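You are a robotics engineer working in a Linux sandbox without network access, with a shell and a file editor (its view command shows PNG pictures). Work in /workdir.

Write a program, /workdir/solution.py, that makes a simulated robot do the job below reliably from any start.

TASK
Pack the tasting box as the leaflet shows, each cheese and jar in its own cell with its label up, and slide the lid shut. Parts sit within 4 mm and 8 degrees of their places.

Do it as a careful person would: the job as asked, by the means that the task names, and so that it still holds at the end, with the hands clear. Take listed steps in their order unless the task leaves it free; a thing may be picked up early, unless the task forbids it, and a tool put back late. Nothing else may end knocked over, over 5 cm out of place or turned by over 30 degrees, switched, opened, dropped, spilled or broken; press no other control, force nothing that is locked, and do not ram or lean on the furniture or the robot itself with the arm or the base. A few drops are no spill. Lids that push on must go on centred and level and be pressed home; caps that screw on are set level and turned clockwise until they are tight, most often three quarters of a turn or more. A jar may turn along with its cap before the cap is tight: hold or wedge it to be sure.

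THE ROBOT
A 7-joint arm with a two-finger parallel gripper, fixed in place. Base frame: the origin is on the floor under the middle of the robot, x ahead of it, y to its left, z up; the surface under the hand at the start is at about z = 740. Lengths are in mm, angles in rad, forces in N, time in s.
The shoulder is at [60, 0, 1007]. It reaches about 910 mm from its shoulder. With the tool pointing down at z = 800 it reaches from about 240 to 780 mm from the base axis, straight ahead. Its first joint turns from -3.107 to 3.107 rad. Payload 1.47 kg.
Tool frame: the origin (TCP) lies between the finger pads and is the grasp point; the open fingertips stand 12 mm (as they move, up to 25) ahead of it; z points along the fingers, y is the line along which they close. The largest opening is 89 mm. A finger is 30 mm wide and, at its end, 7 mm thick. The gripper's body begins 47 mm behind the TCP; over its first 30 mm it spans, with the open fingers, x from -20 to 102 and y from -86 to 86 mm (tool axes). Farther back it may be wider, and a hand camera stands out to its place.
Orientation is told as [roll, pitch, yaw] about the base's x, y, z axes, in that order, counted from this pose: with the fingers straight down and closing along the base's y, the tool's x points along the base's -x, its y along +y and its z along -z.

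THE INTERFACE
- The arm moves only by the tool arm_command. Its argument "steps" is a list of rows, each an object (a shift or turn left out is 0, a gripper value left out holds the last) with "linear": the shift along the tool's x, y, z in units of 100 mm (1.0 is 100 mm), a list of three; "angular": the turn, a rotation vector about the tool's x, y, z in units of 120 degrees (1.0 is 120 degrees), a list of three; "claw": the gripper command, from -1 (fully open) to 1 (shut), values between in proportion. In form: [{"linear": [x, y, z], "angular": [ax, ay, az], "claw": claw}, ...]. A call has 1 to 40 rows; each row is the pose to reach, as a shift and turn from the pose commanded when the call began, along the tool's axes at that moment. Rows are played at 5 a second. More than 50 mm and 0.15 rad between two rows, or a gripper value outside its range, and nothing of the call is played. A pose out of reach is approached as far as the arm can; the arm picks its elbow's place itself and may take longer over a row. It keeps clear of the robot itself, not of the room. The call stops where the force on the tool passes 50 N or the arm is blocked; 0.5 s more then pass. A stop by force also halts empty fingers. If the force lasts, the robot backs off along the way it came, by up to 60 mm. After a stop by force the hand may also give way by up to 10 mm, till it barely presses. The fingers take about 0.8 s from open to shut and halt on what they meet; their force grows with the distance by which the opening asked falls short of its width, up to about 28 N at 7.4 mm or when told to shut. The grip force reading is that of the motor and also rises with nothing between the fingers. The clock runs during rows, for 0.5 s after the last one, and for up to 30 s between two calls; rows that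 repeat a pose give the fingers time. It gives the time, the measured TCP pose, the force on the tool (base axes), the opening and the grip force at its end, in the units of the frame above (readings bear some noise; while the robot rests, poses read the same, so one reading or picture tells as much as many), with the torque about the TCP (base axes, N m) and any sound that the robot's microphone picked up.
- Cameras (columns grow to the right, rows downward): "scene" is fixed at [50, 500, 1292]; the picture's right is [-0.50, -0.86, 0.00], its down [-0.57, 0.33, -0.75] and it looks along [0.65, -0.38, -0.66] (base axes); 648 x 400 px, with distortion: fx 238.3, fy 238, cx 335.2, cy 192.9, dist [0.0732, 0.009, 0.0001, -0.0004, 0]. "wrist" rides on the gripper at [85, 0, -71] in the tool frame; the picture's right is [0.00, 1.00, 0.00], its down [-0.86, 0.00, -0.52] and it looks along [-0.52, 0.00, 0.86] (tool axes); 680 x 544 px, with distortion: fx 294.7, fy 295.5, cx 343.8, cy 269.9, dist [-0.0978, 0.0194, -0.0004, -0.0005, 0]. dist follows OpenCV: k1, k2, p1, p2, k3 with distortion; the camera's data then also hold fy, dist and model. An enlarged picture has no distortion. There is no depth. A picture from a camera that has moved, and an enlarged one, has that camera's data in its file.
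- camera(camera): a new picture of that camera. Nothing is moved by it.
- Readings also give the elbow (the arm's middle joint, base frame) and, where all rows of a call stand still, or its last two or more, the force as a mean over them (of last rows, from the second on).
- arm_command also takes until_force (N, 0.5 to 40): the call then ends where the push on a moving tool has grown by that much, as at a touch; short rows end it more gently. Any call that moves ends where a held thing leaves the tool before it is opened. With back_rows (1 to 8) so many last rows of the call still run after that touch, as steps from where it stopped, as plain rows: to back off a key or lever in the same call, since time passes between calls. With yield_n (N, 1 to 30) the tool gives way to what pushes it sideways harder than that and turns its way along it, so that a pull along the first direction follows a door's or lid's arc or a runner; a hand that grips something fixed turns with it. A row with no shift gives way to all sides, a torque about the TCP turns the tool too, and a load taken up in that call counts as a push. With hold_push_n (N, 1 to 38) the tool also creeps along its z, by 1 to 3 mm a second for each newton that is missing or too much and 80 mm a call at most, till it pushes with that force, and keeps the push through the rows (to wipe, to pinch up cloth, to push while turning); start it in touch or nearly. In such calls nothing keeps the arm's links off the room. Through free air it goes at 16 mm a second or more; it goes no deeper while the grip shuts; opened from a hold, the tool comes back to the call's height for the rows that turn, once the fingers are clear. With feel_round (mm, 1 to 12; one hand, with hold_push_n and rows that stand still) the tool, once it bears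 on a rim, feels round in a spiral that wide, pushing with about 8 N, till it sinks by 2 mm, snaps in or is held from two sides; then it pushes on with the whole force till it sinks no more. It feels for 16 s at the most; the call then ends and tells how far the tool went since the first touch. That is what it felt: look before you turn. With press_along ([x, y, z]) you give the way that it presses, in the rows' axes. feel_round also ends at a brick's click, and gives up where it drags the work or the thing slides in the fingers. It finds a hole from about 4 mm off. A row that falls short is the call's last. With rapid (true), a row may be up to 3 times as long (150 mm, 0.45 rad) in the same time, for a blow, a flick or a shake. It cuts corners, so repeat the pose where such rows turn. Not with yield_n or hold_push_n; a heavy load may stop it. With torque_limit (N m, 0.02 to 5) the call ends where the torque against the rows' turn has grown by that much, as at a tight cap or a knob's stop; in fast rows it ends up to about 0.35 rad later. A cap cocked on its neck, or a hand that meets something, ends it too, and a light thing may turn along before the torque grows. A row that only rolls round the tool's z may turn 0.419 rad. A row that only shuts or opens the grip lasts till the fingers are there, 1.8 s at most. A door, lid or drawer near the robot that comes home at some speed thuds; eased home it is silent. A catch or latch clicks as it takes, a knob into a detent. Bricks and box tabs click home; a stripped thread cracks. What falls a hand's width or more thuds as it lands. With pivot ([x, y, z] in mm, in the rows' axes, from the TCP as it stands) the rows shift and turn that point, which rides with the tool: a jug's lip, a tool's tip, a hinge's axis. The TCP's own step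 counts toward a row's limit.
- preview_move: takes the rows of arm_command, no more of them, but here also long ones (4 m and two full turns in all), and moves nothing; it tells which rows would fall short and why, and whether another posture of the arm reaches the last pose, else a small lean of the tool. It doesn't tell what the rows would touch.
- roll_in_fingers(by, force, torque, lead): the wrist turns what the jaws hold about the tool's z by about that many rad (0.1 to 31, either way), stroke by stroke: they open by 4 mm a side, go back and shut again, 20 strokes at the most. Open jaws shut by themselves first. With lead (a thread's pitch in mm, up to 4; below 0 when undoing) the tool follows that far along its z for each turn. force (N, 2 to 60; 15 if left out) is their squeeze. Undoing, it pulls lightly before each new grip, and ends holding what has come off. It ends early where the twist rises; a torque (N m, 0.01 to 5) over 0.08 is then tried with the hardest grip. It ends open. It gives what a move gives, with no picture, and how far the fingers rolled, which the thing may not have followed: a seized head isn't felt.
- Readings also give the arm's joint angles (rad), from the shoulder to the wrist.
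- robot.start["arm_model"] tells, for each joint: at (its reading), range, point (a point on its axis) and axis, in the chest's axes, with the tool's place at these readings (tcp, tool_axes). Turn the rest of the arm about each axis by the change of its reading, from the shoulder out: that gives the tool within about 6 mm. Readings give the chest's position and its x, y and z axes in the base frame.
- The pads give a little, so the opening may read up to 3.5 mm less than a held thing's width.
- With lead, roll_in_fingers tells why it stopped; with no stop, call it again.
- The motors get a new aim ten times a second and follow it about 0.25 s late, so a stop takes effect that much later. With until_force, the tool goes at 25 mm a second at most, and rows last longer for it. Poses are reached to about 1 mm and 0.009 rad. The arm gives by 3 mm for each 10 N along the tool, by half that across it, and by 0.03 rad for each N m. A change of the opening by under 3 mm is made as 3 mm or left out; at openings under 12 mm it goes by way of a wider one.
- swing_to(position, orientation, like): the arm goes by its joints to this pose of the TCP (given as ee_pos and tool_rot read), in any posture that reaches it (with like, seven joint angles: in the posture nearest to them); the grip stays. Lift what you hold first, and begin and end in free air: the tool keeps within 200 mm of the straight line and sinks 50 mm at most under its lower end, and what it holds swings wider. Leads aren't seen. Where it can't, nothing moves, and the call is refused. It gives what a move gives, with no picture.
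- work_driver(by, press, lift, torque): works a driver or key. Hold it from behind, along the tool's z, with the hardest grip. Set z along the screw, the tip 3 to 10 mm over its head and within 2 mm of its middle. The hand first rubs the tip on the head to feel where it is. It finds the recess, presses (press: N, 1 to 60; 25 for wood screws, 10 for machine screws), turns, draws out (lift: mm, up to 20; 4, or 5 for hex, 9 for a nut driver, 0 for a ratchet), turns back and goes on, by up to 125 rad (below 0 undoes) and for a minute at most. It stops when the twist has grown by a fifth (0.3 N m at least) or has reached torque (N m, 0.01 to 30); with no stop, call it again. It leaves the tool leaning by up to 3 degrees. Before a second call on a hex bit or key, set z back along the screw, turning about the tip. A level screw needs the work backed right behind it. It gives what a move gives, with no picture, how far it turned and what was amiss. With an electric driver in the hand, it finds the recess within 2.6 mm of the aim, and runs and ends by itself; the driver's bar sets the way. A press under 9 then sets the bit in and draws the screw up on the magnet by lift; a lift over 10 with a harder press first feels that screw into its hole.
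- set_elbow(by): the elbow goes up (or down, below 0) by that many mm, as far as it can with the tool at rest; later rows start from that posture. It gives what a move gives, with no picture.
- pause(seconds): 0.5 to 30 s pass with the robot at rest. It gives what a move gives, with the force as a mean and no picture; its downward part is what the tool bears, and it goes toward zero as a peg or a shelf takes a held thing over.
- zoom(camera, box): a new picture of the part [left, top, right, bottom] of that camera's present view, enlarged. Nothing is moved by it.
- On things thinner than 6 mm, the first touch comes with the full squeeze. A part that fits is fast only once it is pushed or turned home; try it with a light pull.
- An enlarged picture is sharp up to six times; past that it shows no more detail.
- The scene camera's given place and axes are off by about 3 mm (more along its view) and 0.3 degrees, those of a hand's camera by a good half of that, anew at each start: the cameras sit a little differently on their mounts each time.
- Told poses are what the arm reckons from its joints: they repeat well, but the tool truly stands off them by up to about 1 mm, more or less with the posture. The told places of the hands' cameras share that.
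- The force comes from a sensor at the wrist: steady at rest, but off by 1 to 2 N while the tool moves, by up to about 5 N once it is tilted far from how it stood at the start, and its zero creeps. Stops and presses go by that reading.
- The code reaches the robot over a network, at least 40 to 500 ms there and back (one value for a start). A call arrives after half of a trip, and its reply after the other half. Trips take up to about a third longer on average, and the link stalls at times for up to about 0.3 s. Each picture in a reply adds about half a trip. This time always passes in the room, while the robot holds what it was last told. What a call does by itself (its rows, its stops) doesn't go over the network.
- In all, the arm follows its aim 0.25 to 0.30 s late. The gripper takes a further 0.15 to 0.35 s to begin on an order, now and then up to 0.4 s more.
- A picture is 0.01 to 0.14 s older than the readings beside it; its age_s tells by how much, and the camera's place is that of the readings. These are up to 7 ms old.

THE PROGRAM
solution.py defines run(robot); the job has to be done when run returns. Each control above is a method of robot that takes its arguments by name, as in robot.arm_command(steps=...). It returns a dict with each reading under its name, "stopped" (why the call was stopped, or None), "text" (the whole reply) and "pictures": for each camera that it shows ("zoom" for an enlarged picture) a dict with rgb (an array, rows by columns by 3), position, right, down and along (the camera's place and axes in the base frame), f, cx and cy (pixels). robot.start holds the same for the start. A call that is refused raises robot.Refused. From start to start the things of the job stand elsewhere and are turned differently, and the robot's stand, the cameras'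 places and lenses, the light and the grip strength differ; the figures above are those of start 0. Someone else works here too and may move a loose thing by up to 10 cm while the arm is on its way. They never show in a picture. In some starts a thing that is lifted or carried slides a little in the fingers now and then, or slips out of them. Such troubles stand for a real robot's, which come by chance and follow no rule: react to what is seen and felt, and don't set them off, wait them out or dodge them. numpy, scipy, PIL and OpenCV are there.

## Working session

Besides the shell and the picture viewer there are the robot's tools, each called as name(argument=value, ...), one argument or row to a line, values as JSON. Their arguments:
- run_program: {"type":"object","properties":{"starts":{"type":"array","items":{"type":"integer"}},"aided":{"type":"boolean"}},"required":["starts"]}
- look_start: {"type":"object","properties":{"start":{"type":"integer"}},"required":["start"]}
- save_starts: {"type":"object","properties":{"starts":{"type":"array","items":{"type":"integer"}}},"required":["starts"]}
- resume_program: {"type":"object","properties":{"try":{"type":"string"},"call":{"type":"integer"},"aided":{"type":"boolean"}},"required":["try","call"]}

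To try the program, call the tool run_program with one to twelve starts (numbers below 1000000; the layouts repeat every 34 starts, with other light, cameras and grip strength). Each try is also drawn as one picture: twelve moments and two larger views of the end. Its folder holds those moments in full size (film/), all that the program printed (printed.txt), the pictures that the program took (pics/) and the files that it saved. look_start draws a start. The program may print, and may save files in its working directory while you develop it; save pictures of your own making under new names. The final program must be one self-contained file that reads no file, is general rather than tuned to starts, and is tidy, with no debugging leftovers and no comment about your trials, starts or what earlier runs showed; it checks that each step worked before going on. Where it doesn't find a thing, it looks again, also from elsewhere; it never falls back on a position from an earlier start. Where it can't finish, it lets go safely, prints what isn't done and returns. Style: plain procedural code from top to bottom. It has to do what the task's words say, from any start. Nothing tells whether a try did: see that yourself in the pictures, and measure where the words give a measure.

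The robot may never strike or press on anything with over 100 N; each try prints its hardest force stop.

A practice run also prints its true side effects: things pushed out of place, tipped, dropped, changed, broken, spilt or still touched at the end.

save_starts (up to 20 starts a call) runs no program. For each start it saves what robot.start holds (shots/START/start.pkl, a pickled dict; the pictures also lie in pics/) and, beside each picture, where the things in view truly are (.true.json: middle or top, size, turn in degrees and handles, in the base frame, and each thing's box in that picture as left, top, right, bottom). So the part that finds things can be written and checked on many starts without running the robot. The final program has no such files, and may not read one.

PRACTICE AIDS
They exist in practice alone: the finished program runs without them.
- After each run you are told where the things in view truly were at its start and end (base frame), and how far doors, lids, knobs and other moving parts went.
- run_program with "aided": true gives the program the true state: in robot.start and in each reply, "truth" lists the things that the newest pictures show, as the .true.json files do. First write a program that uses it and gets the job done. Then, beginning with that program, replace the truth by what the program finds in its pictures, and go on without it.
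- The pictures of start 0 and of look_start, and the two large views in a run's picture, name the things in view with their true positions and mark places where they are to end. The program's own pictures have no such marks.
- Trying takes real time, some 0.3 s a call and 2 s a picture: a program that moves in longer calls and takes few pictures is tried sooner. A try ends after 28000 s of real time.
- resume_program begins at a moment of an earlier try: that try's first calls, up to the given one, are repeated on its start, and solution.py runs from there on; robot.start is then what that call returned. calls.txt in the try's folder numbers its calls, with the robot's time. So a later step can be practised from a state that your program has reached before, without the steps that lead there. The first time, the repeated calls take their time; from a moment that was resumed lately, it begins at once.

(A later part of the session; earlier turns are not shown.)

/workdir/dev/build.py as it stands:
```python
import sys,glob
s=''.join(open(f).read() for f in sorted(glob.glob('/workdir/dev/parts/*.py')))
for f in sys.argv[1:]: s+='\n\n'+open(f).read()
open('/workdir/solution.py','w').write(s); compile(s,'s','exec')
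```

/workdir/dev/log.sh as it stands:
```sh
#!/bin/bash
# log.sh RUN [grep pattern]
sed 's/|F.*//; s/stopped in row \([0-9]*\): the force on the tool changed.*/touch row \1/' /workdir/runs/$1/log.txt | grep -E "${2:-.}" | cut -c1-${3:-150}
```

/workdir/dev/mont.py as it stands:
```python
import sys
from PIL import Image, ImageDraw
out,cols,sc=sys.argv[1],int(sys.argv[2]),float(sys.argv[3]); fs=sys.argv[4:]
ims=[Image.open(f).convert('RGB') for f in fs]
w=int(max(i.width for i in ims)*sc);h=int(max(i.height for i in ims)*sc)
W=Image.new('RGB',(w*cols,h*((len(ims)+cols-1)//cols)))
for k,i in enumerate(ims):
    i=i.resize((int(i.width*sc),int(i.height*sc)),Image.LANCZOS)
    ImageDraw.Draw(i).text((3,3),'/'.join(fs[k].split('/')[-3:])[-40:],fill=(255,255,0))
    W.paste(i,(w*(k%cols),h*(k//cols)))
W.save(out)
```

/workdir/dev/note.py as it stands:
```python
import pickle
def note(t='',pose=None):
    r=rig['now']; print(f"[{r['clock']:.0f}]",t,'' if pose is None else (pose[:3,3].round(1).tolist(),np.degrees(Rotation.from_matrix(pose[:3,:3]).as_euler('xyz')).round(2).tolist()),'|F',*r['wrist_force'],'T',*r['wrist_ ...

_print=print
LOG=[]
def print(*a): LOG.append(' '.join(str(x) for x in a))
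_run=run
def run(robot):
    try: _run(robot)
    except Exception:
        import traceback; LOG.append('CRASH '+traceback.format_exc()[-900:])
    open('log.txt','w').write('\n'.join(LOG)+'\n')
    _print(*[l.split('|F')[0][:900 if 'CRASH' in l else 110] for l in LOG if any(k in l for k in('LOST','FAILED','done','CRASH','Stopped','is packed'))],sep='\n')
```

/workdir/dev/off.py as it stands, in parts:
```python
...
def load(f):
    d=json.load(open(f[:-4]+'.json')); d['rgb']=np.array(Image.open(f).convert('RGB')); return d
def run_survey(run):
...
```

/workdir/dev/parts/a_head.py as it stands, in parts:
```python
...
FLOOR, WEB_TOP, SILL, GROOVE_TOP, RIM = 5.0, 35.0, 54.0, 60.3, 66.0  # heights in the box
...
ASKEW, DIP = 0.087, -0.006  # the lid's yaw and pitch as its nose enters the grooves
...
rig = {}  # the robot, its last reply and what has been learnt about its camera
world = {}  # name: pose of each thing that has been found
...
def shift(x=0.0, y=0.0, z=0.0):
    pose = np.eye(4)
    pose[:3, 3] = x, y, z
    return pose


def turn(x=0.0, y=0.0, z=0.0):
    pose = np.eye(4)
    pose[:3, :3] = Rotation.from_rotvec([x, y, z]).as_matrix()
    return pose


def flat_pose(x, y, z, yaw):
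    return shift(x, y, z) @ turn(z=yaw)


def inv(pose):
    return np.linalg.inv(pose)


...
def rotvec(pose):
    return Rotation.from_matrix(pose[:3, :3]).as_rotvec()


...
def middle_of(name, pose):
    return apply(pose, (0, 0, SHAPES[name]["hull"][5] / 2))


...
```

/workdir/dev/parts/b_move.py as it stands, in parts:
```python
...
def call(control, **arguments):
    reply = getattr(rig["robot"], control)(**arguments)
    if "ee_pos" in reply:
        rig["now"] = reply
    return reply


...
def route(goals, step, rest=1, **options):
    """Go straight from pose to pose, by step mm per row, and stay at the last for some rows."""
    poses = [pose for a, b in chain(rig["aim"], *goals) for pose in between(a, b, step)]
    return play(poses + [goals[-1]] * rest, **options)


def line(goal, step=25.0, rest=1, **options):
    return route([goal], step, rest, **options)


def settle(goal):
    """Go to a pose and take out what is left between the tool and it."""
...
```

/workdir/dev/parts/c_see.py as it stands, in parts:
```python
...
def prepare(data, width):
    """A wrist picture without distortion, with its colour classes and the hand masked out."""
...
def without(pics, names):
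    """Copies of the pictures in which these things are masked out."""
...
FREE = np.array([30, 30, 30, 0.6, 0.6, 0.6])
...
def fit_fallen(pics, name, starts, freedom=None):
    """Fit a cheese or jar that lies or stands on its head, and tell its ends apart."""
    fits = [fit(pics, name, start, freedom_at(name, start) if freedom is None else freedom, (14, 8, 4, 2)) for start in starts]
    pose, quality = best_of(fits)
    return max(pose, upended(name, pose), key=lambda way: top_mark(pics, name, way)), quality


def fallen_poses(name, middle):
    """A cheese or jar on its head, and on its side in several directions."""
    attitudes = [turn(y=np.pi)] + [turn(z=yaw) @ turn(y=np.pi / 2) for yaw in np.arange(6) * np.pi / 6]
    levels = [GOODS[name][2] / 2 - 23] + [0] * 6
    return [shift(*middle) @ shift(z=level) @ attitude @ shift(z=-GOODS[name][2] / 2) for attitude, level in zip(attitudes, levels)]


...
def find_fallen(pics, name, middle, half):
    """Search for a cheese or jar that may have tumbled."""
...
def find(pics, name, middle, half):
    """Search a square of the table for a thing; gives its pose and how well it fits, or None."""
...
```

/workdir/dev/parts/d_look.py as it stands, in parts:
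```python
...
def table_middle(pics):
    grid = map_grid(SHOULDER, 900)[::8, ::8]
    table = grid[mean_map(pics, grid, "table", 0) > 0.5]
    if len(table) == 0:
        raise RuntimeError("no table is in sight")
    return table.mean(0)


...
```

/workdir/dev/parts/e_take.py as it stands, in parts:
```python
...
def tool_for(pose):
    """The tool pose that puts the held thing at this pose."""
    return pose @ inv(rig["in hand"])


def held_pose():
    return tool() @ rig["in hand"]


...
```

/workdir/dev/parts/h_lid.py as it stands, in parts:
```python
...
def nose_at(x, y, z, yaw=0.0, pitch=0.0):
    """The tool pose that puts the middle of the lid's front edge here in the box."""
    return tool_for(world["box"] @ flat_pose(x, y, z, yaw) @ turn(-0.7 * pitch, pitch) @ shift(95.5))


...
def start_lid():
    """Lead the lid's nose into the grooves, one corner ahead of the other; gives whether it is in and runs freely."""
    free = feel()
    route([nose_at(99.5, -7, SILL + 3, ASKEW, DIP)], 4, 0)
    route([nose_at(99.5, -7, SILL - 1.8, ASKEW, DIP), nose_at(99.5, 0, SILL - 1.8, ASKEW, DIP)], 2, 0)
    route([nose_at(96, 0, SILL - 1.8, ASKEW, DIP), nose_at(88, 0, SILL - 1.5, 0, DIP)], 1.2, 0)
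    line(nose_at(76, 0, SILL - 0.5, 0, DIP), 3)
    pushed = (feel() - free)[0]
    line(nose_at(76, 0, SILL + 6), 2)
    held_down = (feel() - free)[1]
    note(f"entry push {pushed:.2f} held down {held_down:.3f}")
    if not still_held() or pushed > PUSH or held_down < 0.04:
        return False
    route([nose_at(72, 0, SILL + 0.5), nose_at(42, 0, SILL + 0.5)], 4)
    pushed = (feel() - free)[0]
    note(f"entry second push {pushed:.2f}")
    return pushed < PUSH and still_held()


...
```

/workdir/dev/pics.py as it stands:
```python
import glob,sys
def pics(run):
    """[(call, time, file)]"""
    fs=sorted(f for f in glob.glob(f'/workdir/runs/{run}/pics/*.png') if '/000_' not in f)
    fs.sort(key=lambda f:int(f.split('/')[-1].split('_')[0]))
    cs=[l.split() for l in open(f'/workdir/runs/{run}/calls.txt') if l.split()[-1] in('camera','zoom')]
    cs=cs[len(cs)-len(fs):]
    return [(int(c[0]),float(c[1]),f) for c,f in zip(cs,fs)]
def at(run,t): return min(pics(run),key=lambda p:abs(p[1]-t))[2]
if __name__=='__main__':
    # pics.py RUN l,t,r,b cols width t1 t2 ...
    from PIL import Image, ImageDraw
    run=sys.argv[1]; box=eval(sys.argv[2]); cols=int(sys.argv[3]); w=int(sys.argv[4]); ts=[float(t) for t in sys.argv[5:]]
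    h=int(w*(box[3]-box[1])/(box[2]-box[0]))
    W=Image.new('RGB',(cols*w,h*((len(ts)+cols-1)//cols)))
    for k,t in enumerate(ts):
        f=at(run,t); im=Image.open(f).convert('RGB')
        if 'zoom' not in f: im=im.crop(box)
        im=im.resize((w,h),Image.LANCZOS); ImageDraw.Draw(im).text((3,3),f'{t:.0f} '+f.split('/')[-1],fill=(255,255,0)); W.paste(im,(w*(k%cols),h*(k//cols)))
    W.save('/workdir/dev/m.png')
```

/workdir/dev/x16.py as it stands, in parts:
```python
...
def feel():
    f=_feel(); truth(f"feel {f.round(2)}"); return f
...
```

```bash
cd /workdir; cut -c1-220 runs/044_start29/log.txt
```

```text
[607] box ([470.4, 146.9, 739.3], [0.01, -0.06, -79.19]) |F -0.9 -0.2 -0.7 T -0.02 -0.15 0.01 w 16.0 27.9  
[607] aim ([0.6, -0.0, 1.0], [0.11, -0.13, 0.11]) |F -0.9 -0.2 -0.7 T -0.02 -0.15 0.01 w 16.0 27.9  
[609] feel [0.01 0.05] box [0.8, -0.6] 0.19 tilt 0 lid mid ([193.8, 1.0, 92.0], [0.0, 0.0, 5.0]) |F -1.0 -0.2 -0.5 T -0.02 -0.17 0.01 w 16.0 27.7  
[622] feel [2.3  0.07] box [-23.3, 1.0] 0.19 tilt 1 lid mid ([195.2, -2.3, 63.0], [0.0, 0.0, 0.0]) |F -0.3 -2.4 -0.6 T -0.04 -0.17 0.03 w 16.0 28.3  
[625] feel [0.21 0.14] box [-24.3, 1.1] 0.19 tilt 1 lid mid ([195.3, -1.3, 68.0], [0.0, 0.0, 0.0]) |F -1.0 -0.4 -1.4 T -0.1 -0.22 0.03 w 16.0 27.9  
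[625] entry push 2.29 held down 0.088  |F -1.0 -0.4 -1.4 T -0.1 -0.22 0.03 w 16.0 27.9  
False
[629] feel [ 0.28 -0.05] box [-24.3, 1.1] 0.19 tilt 0 lid mid ([205.5, -1.2, 9.0], [0.0, 0.0, -1.0]) |F -1.1 -0.5 -0.2 T 0.08 -0.17 0.01 w 22.1 0.1  
[633] feel [ 0.32 -0.05] box [-24.3, 1.1] 0.19 tilt 0 lid mid ([205.5, -1.2, 9.0], [0.0, 0.0, -1.0]) |F -0.9 -0.5 0.1 T 0.08 -0.15 0.01 w 22.1 0.0  
[633] stroke 32 push 0.04  |F -0.9 -0.5 0.1 T 0.08 -0.15 0.01 w 22.1 0.0  
[637] feel [ 0.3  -0.05] box [-24.3, 1.1] 0.19 tilt 0 lid mid ([205.5, -1.2, 9.0], [0.0, 0.0, -1.0]) |F -1.0 -0.5 -0.1 T 0.08 -0.17 0.01 w 22.1 0.0  
[637] stroke -8 push 0.02  |F -1.0 -0.5 -0.1 T 0.08 -0.17 0.01 w 22.1 0.0  
[642] feel [ 0.24 -0.03] box [-24.3, 1.1] 0.19 tilt 0 lid mid ([205.5, -1.2, 9.0], [0.0, 0.0, -1.0]) |F -0.8 -0.4 0.1 T 0.06 -0.13 0.01 w 22.1 0.0  
[642] stroke -49 push -0.04  |F -0.8 -0.4 0.1 T 0.06 -0.13 0.01 w 22.1 0.0  
[646] feel [ 0.09 -0.02] box [-24.3, 1.1] 0.19 tilt 0 lid mid ([205.5, -1.2, 9.0], [0.0, 0.0, -1.0]) |F -1.1 -0.3 0.2 T 0.05 -0.18 0.01 w 22.1 0.0  
[646] stroke -89 push -0.20  |F -1.1 -0.3 0.2 T 0.05 -0.18 0.01 w 22.1 0.0  
[652] end box [-24.3, 1.1] 0.19 tilt 0 lid mid ([205.5, -1.2, 9.0], [0.0, 0.0, -1.0]) |F -1.1 -0.2 0.1 T 0.04 -0.17 0.01 w 31.9 0.0  
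done
```

```bash
cd /workdir; for r in runs/03[2-9]_* runs/04[0-3]_*; do echo -n "$(basename $r): "; sed 's/|F.*//' $r/log.txt | grep -E "entry|stroke|spot box.*|lid q" | awk '/entry/{f=1} f' | sed 's/^\[[0-9]*\] //; s/entry push/P/; s/held down/H/; s/entry second push/P2/; s/stroke -\?[0-9]* push/s/; s/spot box q \([0-9.]*\) moved \([0-9.]*\).*/box(\1,\2)/; s/lid q \([0-9.]*\) (\[\([-0-9.]*\),.*/lid(\1,\2)/' | tr -s ' \n' ' ' | cut -c1-200; echo; done
```

```text
032_start1: P 0.00 H 0.172 lid(0.99,3.9) 

032_start11: P 0.05 H 0.092 lid(0.96,3.1) 

032_start12: P 0.12 H 0.043 lid(0.97,3.2) 

032_start15: P 0.08 H 0.179 box(0.72,3.0) lid(0.59,2.9) 

032_start17: P 0.05 H 0.204 lid(0.92,3.6) 

032_start20: P 0.67 H 0.135 lid(0.97,3.7) 

032_start22: P -0.08 H 0.180 box(0.76,3.3) lid(0.76,3.6) 

032_start23: P -0.04 H 0.166 lid(0.99,3.5) 

033_start14: 
033_start16: 
033_start18: 
034_start14: 
034_start16: 
034_start18: 
035_start1: P 0.19 H 0.159 lid(0.94,3.8) 

035_start10: P 0.02 H 0.098 lid(0.97,3.4) 

035_start19: P -0.20 H 0.130 lid(0.94,3.5) 

035_start21: P -0.10 H 0.156 lid(0.75,3.5) 

035_start24: P -0.01 H 0.148 lid(0.96,3.7) 

035_start25: P -0.21 H 0.128 lid(0.90,3.7) 

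035_start26: P -0.10 H 0.189 lid(0.94,3.6) 

035_start27: P 1.33 H 0.059 box(0.17,9.3) lid(0.00,3.5) nearby lid(0.75,450.1) lid(0.00,146.4) nearby lid(0.76,450.1) lid(0.67,142.0) spot lid q 0.61 moved 6.4 ([450.3, 90.3, 794.0], [-0.0, 0.0, 100.56]) spot lid 

035_start4: P 0.43 H 0.190 lid(0.83,3.6) 

035_start6: P -0.12 H 0.298 lid(1.00,3.6) 

036_start27: 
037_start27: 
038_start27: P 0.20 H 0.110 P2 0.08 s -0.21 s -0.28 s -0.21 s -0.10 lid(0.94,2.8) 

039_start27: P 0.08 H 0.232 P2 -0.10 s 0.16 s 0.20 s 0.12 s 0.12 lid(0.92,2.6) 

040_start27: P -0.08 H 0.203 P2 -0.04 s 0.02 s -0.04 s -0.02 s -0.12 lid(0.92,2.7) 

041_start27: 
042_start27: P 1.92 H 0.047 box(0.39,1.1) P -0.08 H 0.079 P2 -0.35 s 0.23 s -0.00 s 0.14 s 0.02 lid(0.93,2.9) 

043_start28: P 0.50 H 0.218 P2 0.36 s 0.13 s -0.09 s 0.13 s -0.23 lid(0.86,3.6) 

043_start29: P 0.55 H 0.036 P -0.20 H 0.079 P2 0.14 s 0.41 s 0.20 s 0.06 s 0.02 box(0.53,2.8) lid(0.97,4.0) 

043_start30: P -0.08 H 0.176 P2 -0.04 s -0.20 s -0.33 s 0.06 s 0.12 lid(0.99,3.6) 

043_start31: P 0.11 H 0.177 P2 0.25 s 0.06 s 0.20 s 0.06 s -0.17 lid(0.87,2.9) 

043_start32: P -0.01 H 0.224 P2 0.01 s 0.08 s 0.27 s -0.23 s 0.16 lid(0.94,3.5) 

043_start33: 
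043_start34: 
043_start36: P -0.11 H 0.168 P2 -0.10 s -0.10 s -0.21 s 0.10 s 0.10 lid(0.92,3.5) 

043_start37: P 0.46 H 0.063 P2 0.17 s 0.11 s 0.11 s 0.21 s 0.33 lid(0.96,3.6) 

043_start39: P 0.11 H 0.216 P2 0.10 s 0.21 s -0.10 s -0.10 s -0.20 lid(0.96,3.5) 

043_start41: 
043_start42: P -0.11 H 0.202 P2 0.18 s 0.08 s 0.16 s 0.03 s -0.03 lid(0.97,3.8) 
sed: can't read runs/036_start27/log.txt: No such file or directory
sed: can't read runs/037_start27/log.txt: No such file or directory
```

```bash
cd /workdir; cat > dev/x17.py <<'EOF'
def start_lid():
    free = feel()
    for goal in [(99.5,-7,SILL+3,ASKEW),(99.5,-7,SILL+1,ASKEW),(99.5,-7,SILL-0.5,ASKEW),(99.5,-7,SILL-1.8,ASKEW),(99.5,0,SILL-1.8,ASKEW),(97.5,0,SILL-1.8,ASKEW),(96,0,SILL-1.8,ASKEW),(94,0,SILL-1.8,ASKEW*.75),(92,0,SILL-1.8,ASKEW*.5),(88,0,SILL-1.5,0)]:
        route([nose_at(*goal,DIP)],1.5,0)
        note(f'goal {goal}',inv(world['box'])@held_pose()@shift(-95.5)); feel()
        r=rig['robot'].zoom(camera='wrist',box=[0,100,200,400])
    return False
def slide_home(): pass
EOF
python3 dev/build.py dev/note.py dev/x16.py dev/x17.py
```

```text
(no output)
```

resume_program(
  try="043_start29",
  call=331,
  aided=true,
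)

```text
start 29: the program ran to its end; ended at 649 s after 44 calls; force stops 0; side effects: tb lid is still touched; picture: runs/045_start29/film.png
truly, at the start (base frame, mm): open tasting box middle [470.0, 145.0, 773.0], turned -79.0 degrees; cross divider middle [531.0, 422.0, 761.0], turned -97.0 degrees; cross divider middle [524.0, 363.0, 761.0], turned -97.0 degrees; baby chilli cheese middle [399.0, 457.0, 760.0], turned 82.0 degrees; mini fig jam jar middle [531.0, 536.0, 762.0], turned 56.0 degrees; baby nettle cheese middle [288.0, 412.0, 760.0], turned -34.0 degrees; baby young cheese middle [297.0, 181.0, 760.0], turned 104.0 degrees; mini mustard jar middle [423.0, 544.0, 762.0], turned -111.0 degrees; baby old cheese middle [353.0, 316.0, 760.0], turned -1.0 degrees; sliding box lid middle [422.0, -107.0, 758.0], turned -16.0 degrees
truly, at the end (base frame, mm): open tasting box middle [468.0, 159.0, 773.0], turned -79.0 degrees; cross divider middle [474.0, 129.0, 760.0], turned -79.0 degrees; cross divider middle [462.0, 190.0, 760.0], turned -79.0 degrees; baby chilli cheese middle [488.0, 227.0, 765.0], turned 78.0 degrees; mini fig jam jar middle [498.0, 166.0, 767.0], turned 9.0 degrees; baby nettle cheese middle [513.0, 106.0, 765.0], turned -146.0 degrees; baby young cheese middle [424.0, 213.0, 765.0], turned 33.0 degrees; mini mustard jar middle [436.0, 153.0, 767.0], turned -156.0 degrees; baby old cheese middle [449.0, 91.0, 765.0], turned -11.0 degrees; sliding box lid middle [504.0, -33.0, 803.0], turned -79.0 degrees; lid rest middle [386.0, -212.0, 747.0], turned -83.0 degrees; leaflet middle [750.0, 77.0, 873.0], turned -93.0 degrees
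done
```

```bash
cd /workdir; cut -c1-190 runs/045_start29/log.txt | sed 's/w 16.*//'; python3 dev/mont.py dev/m.png 5 0.6 $(ls runs/045_start29/pics/*zoom.png | tail -10)
```

```text
[607] box ([470.2, 146.7, 739.5], [0.0, -0.0, -79.14]) |F -0.9 -0.2 -0.7 T -0.02 -0.15 0.01 
[607] aim ([0.6, 0.1, 1.1], [0.17, -0.13, 0.11]) |F -0.9 -0.2 -0.7 T -0.02 -0.15 0.01 
[609] feel [0.13 0.03] box [0.7, -0.4] 0.14 tilt 0 lid mid ([193.8, 1.0, 92.0], [0.0, 0.0, 5.0]) |F -0.9 -0.3 -0.5 T 0.0 -0.15 0.01 
[614] goal (99.5, -7, 57.0, 0.087) ([99.2, -6.2, 56.3], [0.11, -0.17, 4.87]) |F -0.7 -0.3 -0.7 T 0.0 -0.13 0.02 
[615] feel [0.16 0.02] box [0.7, -0.4] 0.14 tilt 0 lid mid ([193.8, 1.0, 67.0], [0.0, 0.0, 5.0]) |F -0.7 -0.3 -0.7 T 0.0 -0.12 0.02 
[617] goal (99.5, -7, 55.0, 0.087) ([99.5, -5.8, 55.4], [0.11, -0.17, 4.87]) |F -0.9 -0.5 -0.8 T 0.02 -0.16 0.02 
[619] feel [0.3 0. ] box [0.7, -0.4] 0.14 tilt 0 lid mid ([193.8, 1.0, 66.0], [0.0, 0.0, 5.0]) |F -1.0 -0.5 -0.7 T 0.03 -0.16 0.02 
[620] goal (99.5, -7, 53.5, 0.087) ([99.4, -6.1, 54.2], [0.11, -0.17, 4.87]) |F -1.0 -0.3 -0.6 T 0.01 -0.17 0.01 
[622] feel [0.24 0.01] box [0.7, -0.4] 0.14 tilt 0 lid mid ([193.8, 1.0, 64.0], [0.0, 0.0, 5.0]) |F -0.8 -0.4 -0.7 T 0.02 -0.14 0.01 
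[624] goal (99.5, -7, 52.2, 0.087) ([99.6, -5.9, 52.7], [0.23, -0.11, 4.87]) |F -1.0 -0.4 -0.2 T 0.05 -0.19 0.0 
[626] feel [2.46 0.  ] box [-1.3, 0.0] 0.14 tilt 1 lid mid ([197.9, 1.3, 63.0], [0.0, 0.0, 5.0]) |F -0.5 -2.6 0.1 T 0.03 -0.17 -0.03 
[628] goal (99.5, 0, 52.2, 0.087) ([99.9, 1.4, 50.7], [0.52, -0.63, 4.81]) |F -1.0 -1.4 -0.3 T -0.02 -0.17 0.0 
[630] feel [0.6  0.06] box [-4.4, -0.4] 1.14 tilt 1 lid mid ([199.3, 4.7, 62.0], [0.0, 0.0, 4.0]) |F -1.0 -0.8 -0.5 T -0.03 -0.18 0.0 
[631] goal (97.5, 0, 52.2, 0.087) ([97.8, 2.4, 50.9], [0.63, -0.63, 4.63]) |F -0.2 -1.8 -0.2 T -0.01 -0.2 -0.14 
[633] feel [1.16 0.03] box [-5.4, -0.2] 1.14 tilt 1 lid mid ([198.6, 5.8, 62.0], [0.0, 0.0, 3.0]) |F -0.1 -1.2 -0.3 T 0.0 -0.17 -0.14 
[635] goal (96, 0, 52.2, 0.087) ([96.6, 2.3, 51.3], [0.57, -0.57, 4.52]) |F -0.1 -2.3 -0.1 T -0.02 -0.2 -0.18 
[637] feel [2.16 0.02] box [-6.4, -0.0] 1.14 tilt 1 lid mid ([198.3, 4.9, 62.0], [0.0, 0.0, 3.0]) |F 0.0 -2.2 -0.1 T 0.01 -0.18 -0.16 
[639] goal (94, 0, 52.2, 0.06525) ([94.0, 2.1, 51.0], [0.4, -0.52, 3.26]) |F 0.1 -1.9 -0.1 T 0.05 -0.18 -0.19 
[640] feel [1.37 0.02] box [-7.4, 0.2] 1.14 tilt 1 lid mid ([196.7, 2.1, 62.0], [0.0, 0.0, 2.0]) |F 0.0 -1.4 -0.4 T 0.01 -0.15 -0.14 
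[642] goal (92, 0, 52.2, 0.0435) ([91.9, 2.0, 50.7], [0.52, -0.52, 2.12]) |F -0.3 -1.8 -0.4 T 0.01 -0.2 -0.16 
[644] feel [1.45 0.02] box [-8.3, 0.3] 2.14 tilt 1 lid mid ([195.3, -3.0, 62.0], [0.0, 0.0, 0.0]) |F -0.1 -1.5 -0.2 T 0.02 -0.19 -0.16 
[647] goal (88, 0, 52.5, 0) ([87.5, 0.2, 51.5], [0.4, -0.29, 0.11]) |F -0.9 -1.9 -0.3 T -0.01 -0.15 0.14 
[648] feel [0.58 0.05] box [-12.5, 0.1] 0.14 tilt 1 lid mid ([195.3, -1.3, 63.0], [0.0, 0.0, 0.0]) |F -1.1 -0.8 -0.6 T -0.01 -0.19 0.05 
False
[648] end box [-12.5, 0.1] 0.14 tilt 1 lid mid ([195.3, -1.3, 63.0], [0.0, 0.0, 0.0]) |F -1.1 -0.8 -0.6 T -0.01 -0.19 0.05 
done
```

View /workdir/dev/m.png

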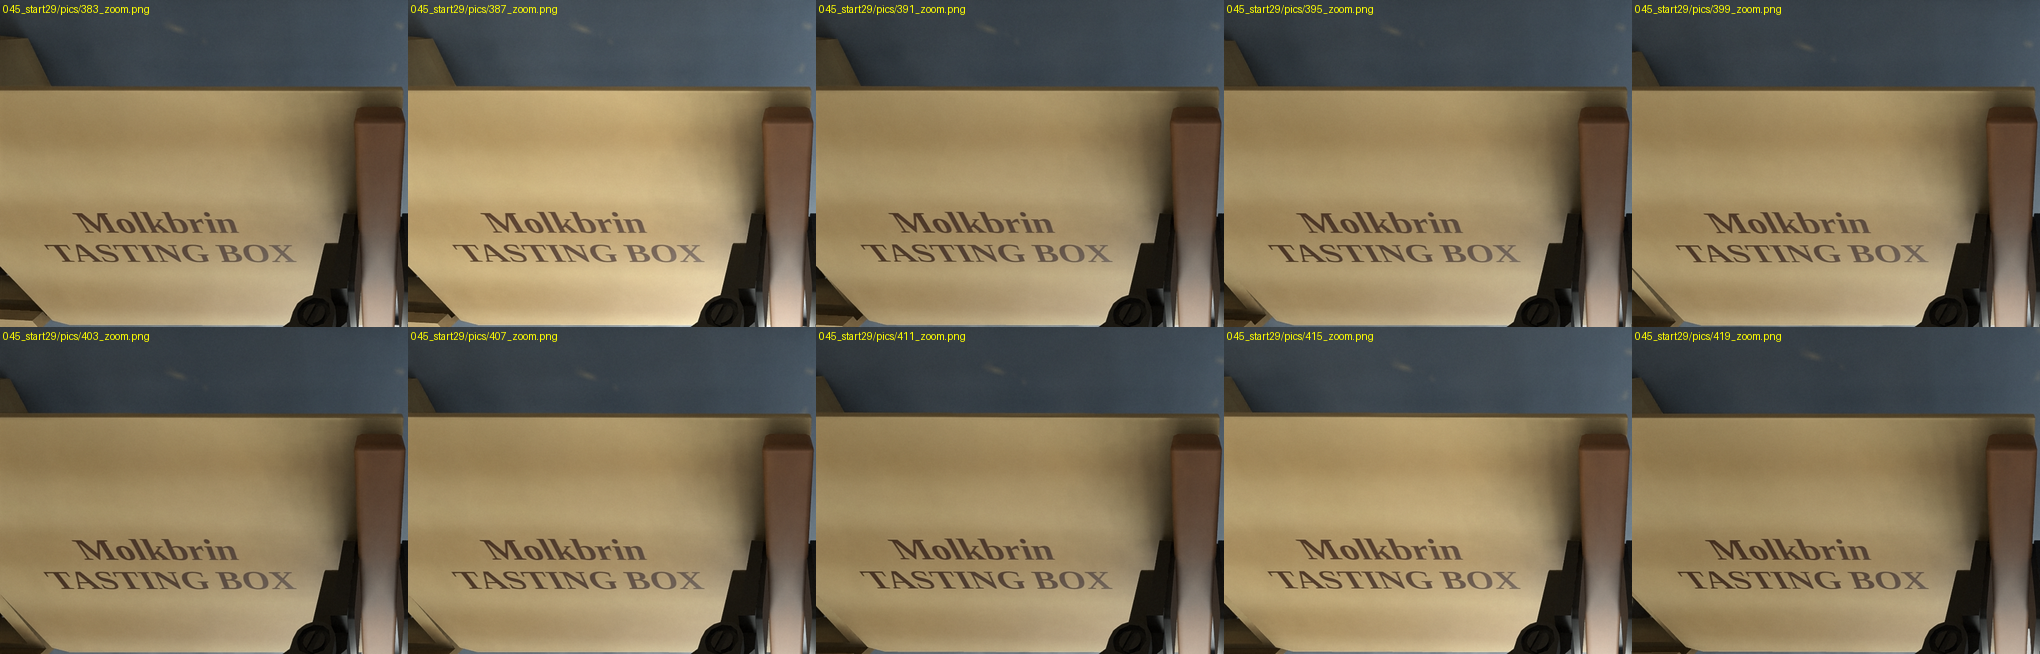

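```bash
cd /workdir; cat > dev/x17.py <<'EOF'
def nose2(x,y,z,yaw,roll,pitch): return tool_for(world["box"] @ flat_pose(x, y, z, yaw) @ turn(roll, pitch) @ shift(95.5))
def tb():
    r=rig['robot'].camera(camera='scene'); b={t['name']:t for t in r['truth']}['open tasting box']; return np.array(b['centre'],float)
def ft():
    r=call('pause',seconds=1.0); R=world['box'][:3,:3]; return np.r_[r['wrist_force']@R,r['wrist_torque']@R]
def start_lid():
    for roll,pitch,x0 in [(-.012,DIP,99.5),(-.006,DIP,99.5),(0,DIP,99.5),(.004,-.02,99.5),(.004,0.006,99.5),(.012,DIP,99.5),(.004,DIP,99.5),(-.006,-.02,99.5),(.004,DIP,98)]:
        b0=tb(); line(nose2(x0,-7,SILL+5,ASKEW,roll,pitch),4); settle(rig['aim']); f0=ft(); out=[]
        for z in (0.5,-1,-2.5,-4):
            line(nose2(x0,-7,SILL+z,ASKEW,roll,pitch),1.5,0); d=ft()-f0; N=inv(world['box'])@held_pose()@shift(-95.5)
            out.append(f"z{N[2,3]-SILL:.1f} r{rotvec(N)[0]*1e3:.0f} Fx{d[0]:.1f} Fz{d[2]:.1f} Tx{d[3]:.2f} Ty{d[4]:.2f}")
            if d[0]>1.5: break
        line(nose2(x0,-7,SILL+5,ASKEW,roll,pitch),4)
        d=tb()-b0; print(roll,pitch,x0,'moved',(d@world['box'][:3,:3]).round(1),' | '.join(out)); world['box']=shift(*d[:2])@world['box']
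    return False
def slide_home(): pass
EOF
python3 dev/build.py dev/note.py dev/x16.py dev/x17.py
```

```text
(no output)
```

resume_program(
  try="043_start29",
  call=331,
  aided=true,
)

```text
start 29: the program ran to its end; ended at 773 s after 137 calls; force stops 0; side effects: tb lid is still touched; picture: runs/046_start29/film.png
truly, at the start (base frame, mm): open tasting box middle [470.0, 145.0, 773.0], turned -79.0 degrees; cross divider middle [531.0, 422.0, 761.0], turned -97.0 degrees; cross divider middle [524.0, 363.0, 761.0], turned -97.0 degrees; baby chilli cheese middle [399.0, 457.0, 760.0], turned 82.0 degrees; mini fig jam jar middle [531.0, 536.0, 762.0], turned 56.0 degrees; baby nettle cheese middle [288.0, 412.0, 760.0], turned -34.0 degrees; baby young cheese middle [297.0, 181.0, 760.0], turned 104.0 degrees; mini mustard jar middle [423.0, 544.0, 762.0], turned -111.0 degrees; baby old cheese middle [353.0, 316.0, 760.0], turned -1.0 degrees; sliding box lid middle [422.0, -107.0, 758.0], turned -16.0 degrees
truly, at the end (base frame, mm): open tasting box middle [466.0, 165.0, 773.0], turned -78.0 degrees; cross divider middle [472.0, 135.0, 760.0], turned -78.0 degrees; cross divider middle [459.0, 196.0, 760.0], turned -78.0 degrees; baby chilli cheese middle [485.0, 233.0, 765.0], turned 79.0 degrees; mini fig jam jar middle [496.0, 173.0, 767.0], turned 9.0 degrees; baby nettle cheese middle [511.0, 113.0, 765.0], turned -146.0 degrees; baby young cheese middle [421.0, 218.0, 765.0], turned 34.0 degrees; mini mustard jar middle [434.0, 159.0, 767.0], turned -155.0 degrees; baby old cheese middle [448.0, 96.0, 765.0], turned -10.0 degrees; sliding box lid middle [504.0, -30.0, 810.0], turned -74.0 degrees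; lid rest middle [386.0, -212.0, 747.0], turned -83.0 degrees; leaflet middle [750.0, 77.0, 873.0], turned -93.0 degrees
done
```

```bash
cd /workdir; cut -c1-260 runs/046_start29/log.txt | sed 's/w 16.*//' | grep moved
```

```text
-0.012 -0.006 99.5 moved [0. 0. 0.] z0.4 r-9 Fx0.1 Fz0.3 Tx0.00 Ty0.01 | z-0.3 r-8 Fx-0.0 Fz0.5 Tx0.04 Ty0.03 | z-1.4 r-7 Fx0.5 Fz1.1 Tx0.08 Ty0.16 | z-2.7 r-5 Fx0.6 Fz1.4 Tx0.06 Ty0.22
-0.006 -0.006 99.5 moved [0. 0. 0.] z0.7 r-9 Fx-0.0 Fz0.1 Tx0.02 Ty0.01 | z-1.3 r-9 Fx-0.1 Fz0.3 Tx0.02 Ty-0.01 | z-1.8 r-9 Fx0.1 Fz0.2 Tx0.01 Ty0.04 | z-2.5 r-5 Fx0.5 Fz1.6 Tx0.07 Ty0.23
0 -0.006 99.5 moved [0. 0. 0.] z1.0 r4 Fx-0.2 Fz0.1 Tx-0.03 Ty-0.03 | z-0.6 r4 Fx-0.1 Fz0.0 Tx-0.01 Ty-0.01 | z-2.1 r4 Fx0.0 Fz0.1 Tx-0.01 Ty0.01 | z-3.3 r5 Fx0.2 Fz0.2 Tx0.00 Ty0.06
0.004 -0.02 99.5 moved [-5.1 -0.   0. ] z0.3 r5 Fx0.2 Fz0.2 Tx0.01 Ty0.03 | z-1.1 r5 Fx0.2 Fz0.1 Tx0.02 Ty0.02 | z-2.6 r5 Fx0.1 Fz0.5 Tx0.02 Ty0.03 | z-3.6 r6 Fx2.6 Fz1.3 Tx0.07 Ty0.13
0.004 0.006 99.5 moved [-5.1 -0.   0. ] z-0.3 r5 Fx0.1 Fz-0.1 Tx0.01 Ty0.01 | z-1.5 r5 Fx0.2 Fz0.0 Tx-0.02 Ty0.02 | z-2.1 r5 Fx0.3 Fz0.4 Tx0.02 Ty0.10 | z-4.5 r5 Fx2.2 Fz0.6 Tx0.05 Ty0.02
0.012 -0.006 99.5 moved [0. 0. 0.] z0.1 r12 Fx0.2 Fz0.0 Tx0.01 Ty0.03 | z-1.0 r12 Fx2.1 Fz0.5 Tx0.03 Ty0.04
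0.004 -0.006 99.5 moved [-3.1 -0.4  0. ] z1.7 r3 Fx0.0 Fz-0.1 Tx0.00 Ty0.00 | z-0.6 r3 Fx0.1 Fz-0.3 Tx0.00 Ty0.01 | z-1.7 r5 Fx2.7 Fz0.4 Tx0.01 Ty0.05
-0.006 -0.02 99.5 moved [0. 0. 0.] z1.3 r-4 Fx0.3 Fz0.2 Tx0.02 Ty0.05 | z-0.0 r-4 Fx0.2 Fz0.0 Tx0.02 Ty0.02 | z-1.6 r-7 Fx0.4 Fz1.3 Tx0.04 Ty0.21 | z-2.4 r-7 Fx0.7 Fz1.4 Tx0.06 Ty0.23
0.004 -0.006 98 moved [-6.1  0.1  0. ] z0.3 r5 Fx0.1 Fz0.0 Tx0.06 Ty0.01 | z-1.0 r5 Fx0.1 Fz-0.1 Tx0.05 Ty0.01 | z-2.3 r5 Fx1.2 Fz0.0 Tx0.05 Ty0.05 | z-4.5 r5 Fx0.2 Fz-0.2 Tx0.04 Ty0.02
```

```bash
cd /workdir; cat > dev/x17.py <<'EOF'
def nose2(x,y,z,yaw,roll,pitch): return tool_for(world["box"] @ flat_pose(x, y, z, yaw) @ turn(roll, pitch) @ shift(95.5))
def tb():
    r=rig['robot'].camera(camera='scene'); b={t['name']:t for t in r['truth']}['open tasting box']; return np.array(b['centre'],float)
def ft():
    r=call('pause',seconds=1.0); R=world['box'][:3,:3]; return np.r_[r['wrist_force']@R,r['wrist_torque']@R]
def start_lid():
    for roll,low in [(-.006,2.5),(-.010,2.5),(-.003,2.5),(-.006,3.5),(-.010,3.5),(-.014,2.5),(-.014,3.5),(-.018,3.5),(-.006,2.5),(0,2.5),(-.024,3.5),(-.006,1.5)]:
        b0=tb(); line(nose2(99.5,-7,SILL+28,ASKEW,roll,DIP),8); settle(rig['aim']); f0=ft(); out=[]
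        def say():
            d=ft()-f0; N=inv(world['box'])@held_pose()@shift(-95.5)
            out.append(f"z{N[2,3]-SILL:.1f} r{rotvec(N)[0]*1e3:.0f} Fx{d[0]:.1f} Fz{d[2]:.1f} Tx{d[3]:.2f} Ty{d[4]:.2f}")
        n=lambda x,y,z,yaw,k=1: nose2(x,y,z,yaw,roll*k,DIP)
        route([n(99.5, -7, SILL + 3, ASKEW)], 4, 0)
        route([n(99.5, -7, SILL - low, ASKEW), n(99.5, 0, SILL - low, ASKEW)], 2, 0); say()
        route([n(96, 0, SILL - low, ASKEW), n(88, 0, SILL - low+.3, 0)], 1.2, 0)
        line(n(76, 0, SILL - 0.5, 0,0), 3); say()
        line(nose_at(76, 0, SILL + 6), 2); say()
        route([nose_at(76, 0, SILL + 0.5), nose_at(118, 0, SILL + 0.5), nose_at(118, 0, RIM + 16)], 6)
        d=tb()-b0; print(roll,low,'moved',(d@world['box'][:3,:3]).round(1),' | '.join(out)); world['box']=shift(*d[:2])@world['box']
    return False
def slide_home(): pass
EOF
python3 dev/build.py dev/note.py dev/x16.py dev/x17.py
```

```text
(no output)
```

resume_program(
  try="043_start29",
  call=331,
  aided=true,
)

```text
start 29: the program ran to its end; ended at 936 s after 185 calls; force stops 0; side effects: tb lid is still touched; picture: runs/047_start29/film.png
truly, at the start (base frame, mm): open tasting box middle [470.0, 145.0, 773.0], turned -79.0 degrees; cross divider middle [531.0, 422.0, 761.0], turned -97.0 degrees; cross divider middle [524.0, 363.0, 761.0], turned -97.0 degrees; baby chilli cheese middle [399.0, 457.0, 760.0], turned 82.0 degrees; mini fig jam jar middle [531.0, 536.0, 762.0], turned 56.0 degrees; baby nettle cheese middle [288.0, 412.0, 760.0], turned -34.0 degrees; baby young cheese middle [297.0, 181.0, 760.0], turned 104.0 degrees; mini mustard jar middle [423.0, 544.0, 762.0], turned -111.0 degrees; baby old cheese middle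 [353.0, 316.0, 760.0], turned -1.0 degrees; sliding box lid middle [422.0, -107.0, 758.0], turned -16.0 degrees
truly, at the end (base frame, mm): open tasting box middle [470.0, 146.0, 773.0], turned -79.0 degrees; cross divider middle [475.0, 116.0, 760.0], turned -80.0 degrees; cross divider middle [464.0, 178.0, 760.0], turned -79.0 degrees; baby chilli cheese middle [491.0, 214.0, 765.0], turned 78.0 degrees; mini fig jam jar middle [500.0, 153.0, 767.0], turned 8.0 degrees; baby nettle cheese middle [514.0, 93.0, 765.0], turned -147.0 degrees; baby young cheese middle [426.0, 201.0, 765.0], turned 33.0 degrees; mini mustard jar middle [438.0, 141.0, 767.0], turned -157.0 degrees; baby old cheese middle [450.0, 78.0, 765.0], turned -12.0 degrees; sliding box lid middle [509.0, -63.0, 829.0], turned -79.0 degrees; lid rest middle [386.0, -212.0, 747.0], turned -83.0 degrees; leaflet middle [750.0, 77.0, 873.0], turned -93.0 degrees
done
```

```bash
cd /workdir; cut -c1-260 runs/047_start29/log.txt | sed 's/w 16.*//' | grep -E "moved|CRASH"
```

```text
-0.006 2.5 moved [0. 0. 0.] z-3.1 r-4 Fx0.1 Fz0.5 Tx0.00 Ty0.12 | z-0.1 r2 Fx0.4 Fz-0.2 Tx0.02 Ty0.04 | z5.0 r-0 Fx0.4 Fz-1.5 Tx0.11 Ty-0.21
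-0.01 2.5 moved [0. 0. 0.] z-2.6 r-3 Fx-0.4 Fz0.5 Tx0.04 Ty0.06 | z-1.0 r-2 Fx-0.4 Fz-0.4 Tx-0.04 Ty-0.08 | z3.9 r1 Fx-0.8 Fz-1.4 Tx-0.08 Ty-0.23
-0.003 2.5 moved [0. 0. 0.] z-2.8 r-2 Fx-0.0 Fz-0.1 Tx0.04 Ty0.09 | z-0.8 r-2 Fx0.0 Fz-0.7 Tx-0.02 Ty-0.02 | z4.1 r3 Fx0.0 Fz-1.3 Tx-0.05 Ty-0.16
-0.006 3.5 moved [0. 0. 0.] z-3.9 r-4 Fx-0.3 Fz0.8 Tx0.02 Ty0.11 | z-0.1 r2 Fx-0.2 Fz-0.3 Tx-0.01 Ty-0.06 | z4.8 r2 Fx-0.2 Fz-1.0 Tx0.06 Ty-0.18
-0.01 3.5 moved [0. 0. 0.] z-3.8 r-8 Fx-0.2 Fz0.9 Tx0.10 Ty0.09 | z-0.9 r-2 Fx-0.1 Fz0.0 Tx0.01 Ty-0.04 | z5.2 r2 Fx0.3 Fz-0.5 Tx0.00 Ty-0.14
-0.014 2.5 moved [0. 0. 0.] z-2.4 r-11 Fx-0.2 Fz0.3 Tx0.02 Ty0.07 | z-1.6 r-0 Fx-0.2 Fz-0.2 Tx0.02 Ty-0.01 | z4.3 r-0 Fx-0.1 Fz-1.0 Tx-0.05 Ty-0.16
-0.014 3.5 moved [0. 0. 0.] z-4.2 r-14 Fx-0.1 Fz0.2 Tx0.02 Ty0.06 | z0.4 r0 Fx-0.3 Fz0.5 Tx-0.05 Ty0.07 | z6.3 r-0 Fx-0.1 Fz-0.4 Tx-0.03 Ty-0.04
-0.018 3.5 moved [0. 0. 0.] z-4.1 r-17 Fx0.0 Fz0.6 Tx0.03 Ty0.09 | z-0.1 r-2 Fx-0.1 Fz0.6 Tx-0.05 Ty0.09 | z5.6 r-2 Fx0.1 Fz-0.4 Tx-0.03 Ty-0.06
-0.006 2.5 moved [0. 0. 0.] z-3.1 r-7 Fx-0.1 Fz0.2 Tx0.04 Ty0.11 | z-1.0 r-5 Fx-0.1 Fz-0.5 Tx0.06 Ty-0.01 | z4.8 r-2 Fx-0.3 Fz-1.0 Tx-0.03 Ty-0.13
0 2.5 moved [0. 0. 0.] z-2.6 r2 Fx-0.2 Fz0.5 Tx0.04 Ty0.05 | z-1.0 r2 Fx-0.1 Fz-0.2 Tx-0.02 Ty-0.02 | z5.7 r0 Fx-0.2 Fz0.0 Tx-0.03 Ty-0.06
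-0.024 3.5 moved [0. 0. 0.] z-2.7 r-23 Fx0.0 Fz0.8 Tx0.01 Ty0.13 | z0.6 r-3 Fx0.1 Fz0.0 Tx-0.05 Ty0.02 | z6.6 r-3 Fx0.3 Fz-0.3 Tx-0.10 Ty-0.02
-0.006 1.5 moved [0. 0. 0.] z-1.3 r-5 Fx-0.3 Fz0.4 Tx0.04 Ty0.07 | z-0.0 r-3 Fx0.2 Fz-0.3 Tx0.03 Ty0.03 | z4.6 r-3 Fx0.2 Fz-0.8 Tx0.01 Ty-0.02
```

```bash
cd /workdir
dev/log.sh 043_start34 . 150 | tail -14; python3 -c "
import sys; sys.path.insert(0,'dev'); import pics
print([(round(t)) for c,t,f in pics.pics('043_start34') if t>440])"
```

```text
[351] stop touch row 15
[351] goods down ([0.6, -0.9, 3.7], [0.29, 0.05, -157.41]) 
[357] sits young cheese q 0.83 ([1.5, -1.3, 0.0], [-0.0, 0.0, -157.49]) 
[357] take old cheese [385.9, 0.68, 791.07, -0.29, 0.0, 0.0]  
[391] goods down ([0.0, 0.7, 2.7], [-0.16, -0.19, 112.56]) 
[397] sits old cheese q 0.88 ([-0.4, 0.4, 0.0], [-0.0, 0.0, 112.53]) 
[397] take mustard jar [652.42, 0.74, 796.97, 0.01, 0.0, -0.0]  
[422] stop stopped in row 9: the held thing left the tool; the commanded pose is now the measured one  
[422] LOST mustard jar ([519.7, 267.1, 817.9], [0.12, -0.13, 31.1]) 
[443] nearby mustard jar q 0.19 ([470.2, 290.3, 740.0], [0.0, 0.0, 0.0]) 
[471] found mustard jar 0.30 ([467.1, 291.6, 740.0], [0.0, 0.0, -0.0]) 
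[500] nearby mustard jar q 0.22 ([469.6, 288.5, 740.0], [0.0, -0.0, 0.0]) 
Stopped: the mustard jar is not to be seen.
Not done: the mustard jar is not in its place; the lid is not shut.
[444, 453, 457, 464, 468, 472, 485, 490, 495, 500]
```

```bash
cd /workdir; python3 -c "
import sys; sys.path.insert(0,'dev'); import pics
print([(c,round(t)) for c,t,f in pics.pics('043_start34') if t>410])"; python3 dev/pics.py 043_start34 100,0,600,400 3 600 428 433 438 443 485 495; grep -i "mustard" runs/043_start34/printed.txt | head
```

```text
[(189, 413), (196, 429), (198, 434), (200, 439), (202, 444), (204, 453), (206, 457), (209, 464), (211, 468), (213, 472), (217, 485), (219, 490), (221, 495), (223, 500)]
[422] LOST mustard jar ([519.7, 267.1, 817.9], [0.12, -0.13, 31.1]) 
Stopped: the mustard jar is not to be seen.
Not done: the mustard jar is not in its place; the lid is not shut.
```

View /workdir/dev/m.png

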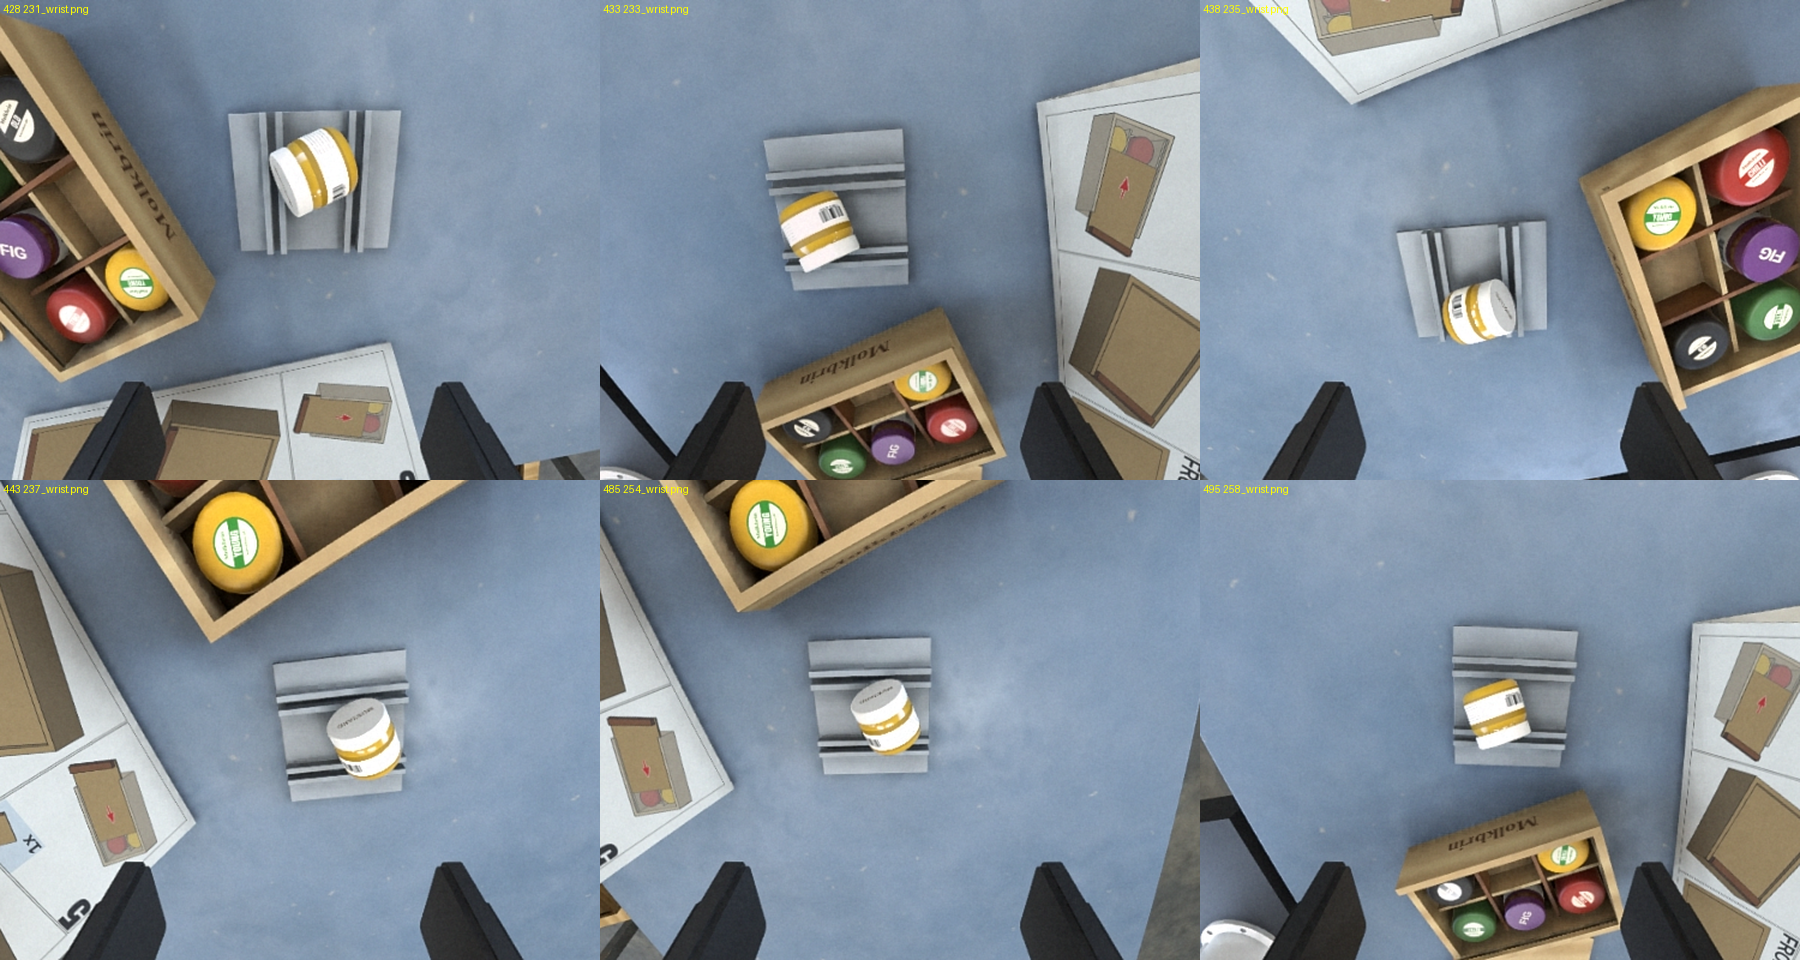

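```bash
cd /workdir; cat > dev/t3.py <<'EOF'
exec(open('dev/off.py').read())
def note(*a): print(*[x if isinstance(x,str) else x[:3,3].round(1) for x in a])
run='043_start34'
sv=run_survey(run)
for name in ["box","leaflet","lid"]:
    world[name]=find(without(sv,list(world)),name,table_middle(sv),750)[0]
print({k:v[:3,3].round() for k,v in world.items()})
pics=[prepare(load(f'runs/{run}/pics/{k}_wrist.png'),88.8) for k in (231,233,235,237)]
im=np.vstack([np.hstack([p['class'][c][60:400,200:560] for p in pics]) for c in ('solid','foreign')])
Image.fromarray((im.clip(0,1)*255).astype('u1')).save('dev/m.png')
name='mustard jar'
t=time.time(); p,q=fit_fallen(pics,name,fallen_poses(name,(472,292,773)),FREE); print(q,middle_of(name,p),p[:3,2],time.time()-t)
p,q=find_fallen(pics,name,(520,267),300); print(q,p is not None and middle_of(name,p))
EOF
python3 dev/t3.py
```

```text
{'box': array([464., 102., 740.]), 'leaflet': array([649., 127., 740.]), 'lid': array([454., -87., 742.])}
0.2645161290322581 [460.52799832 290.62097706 753.57364958] [ 0.9249398  -0.15928016 -0.34513215] 0.6440939903259277
0.289198606271777 [660.5286544  316.1227089  763.00000374]
```

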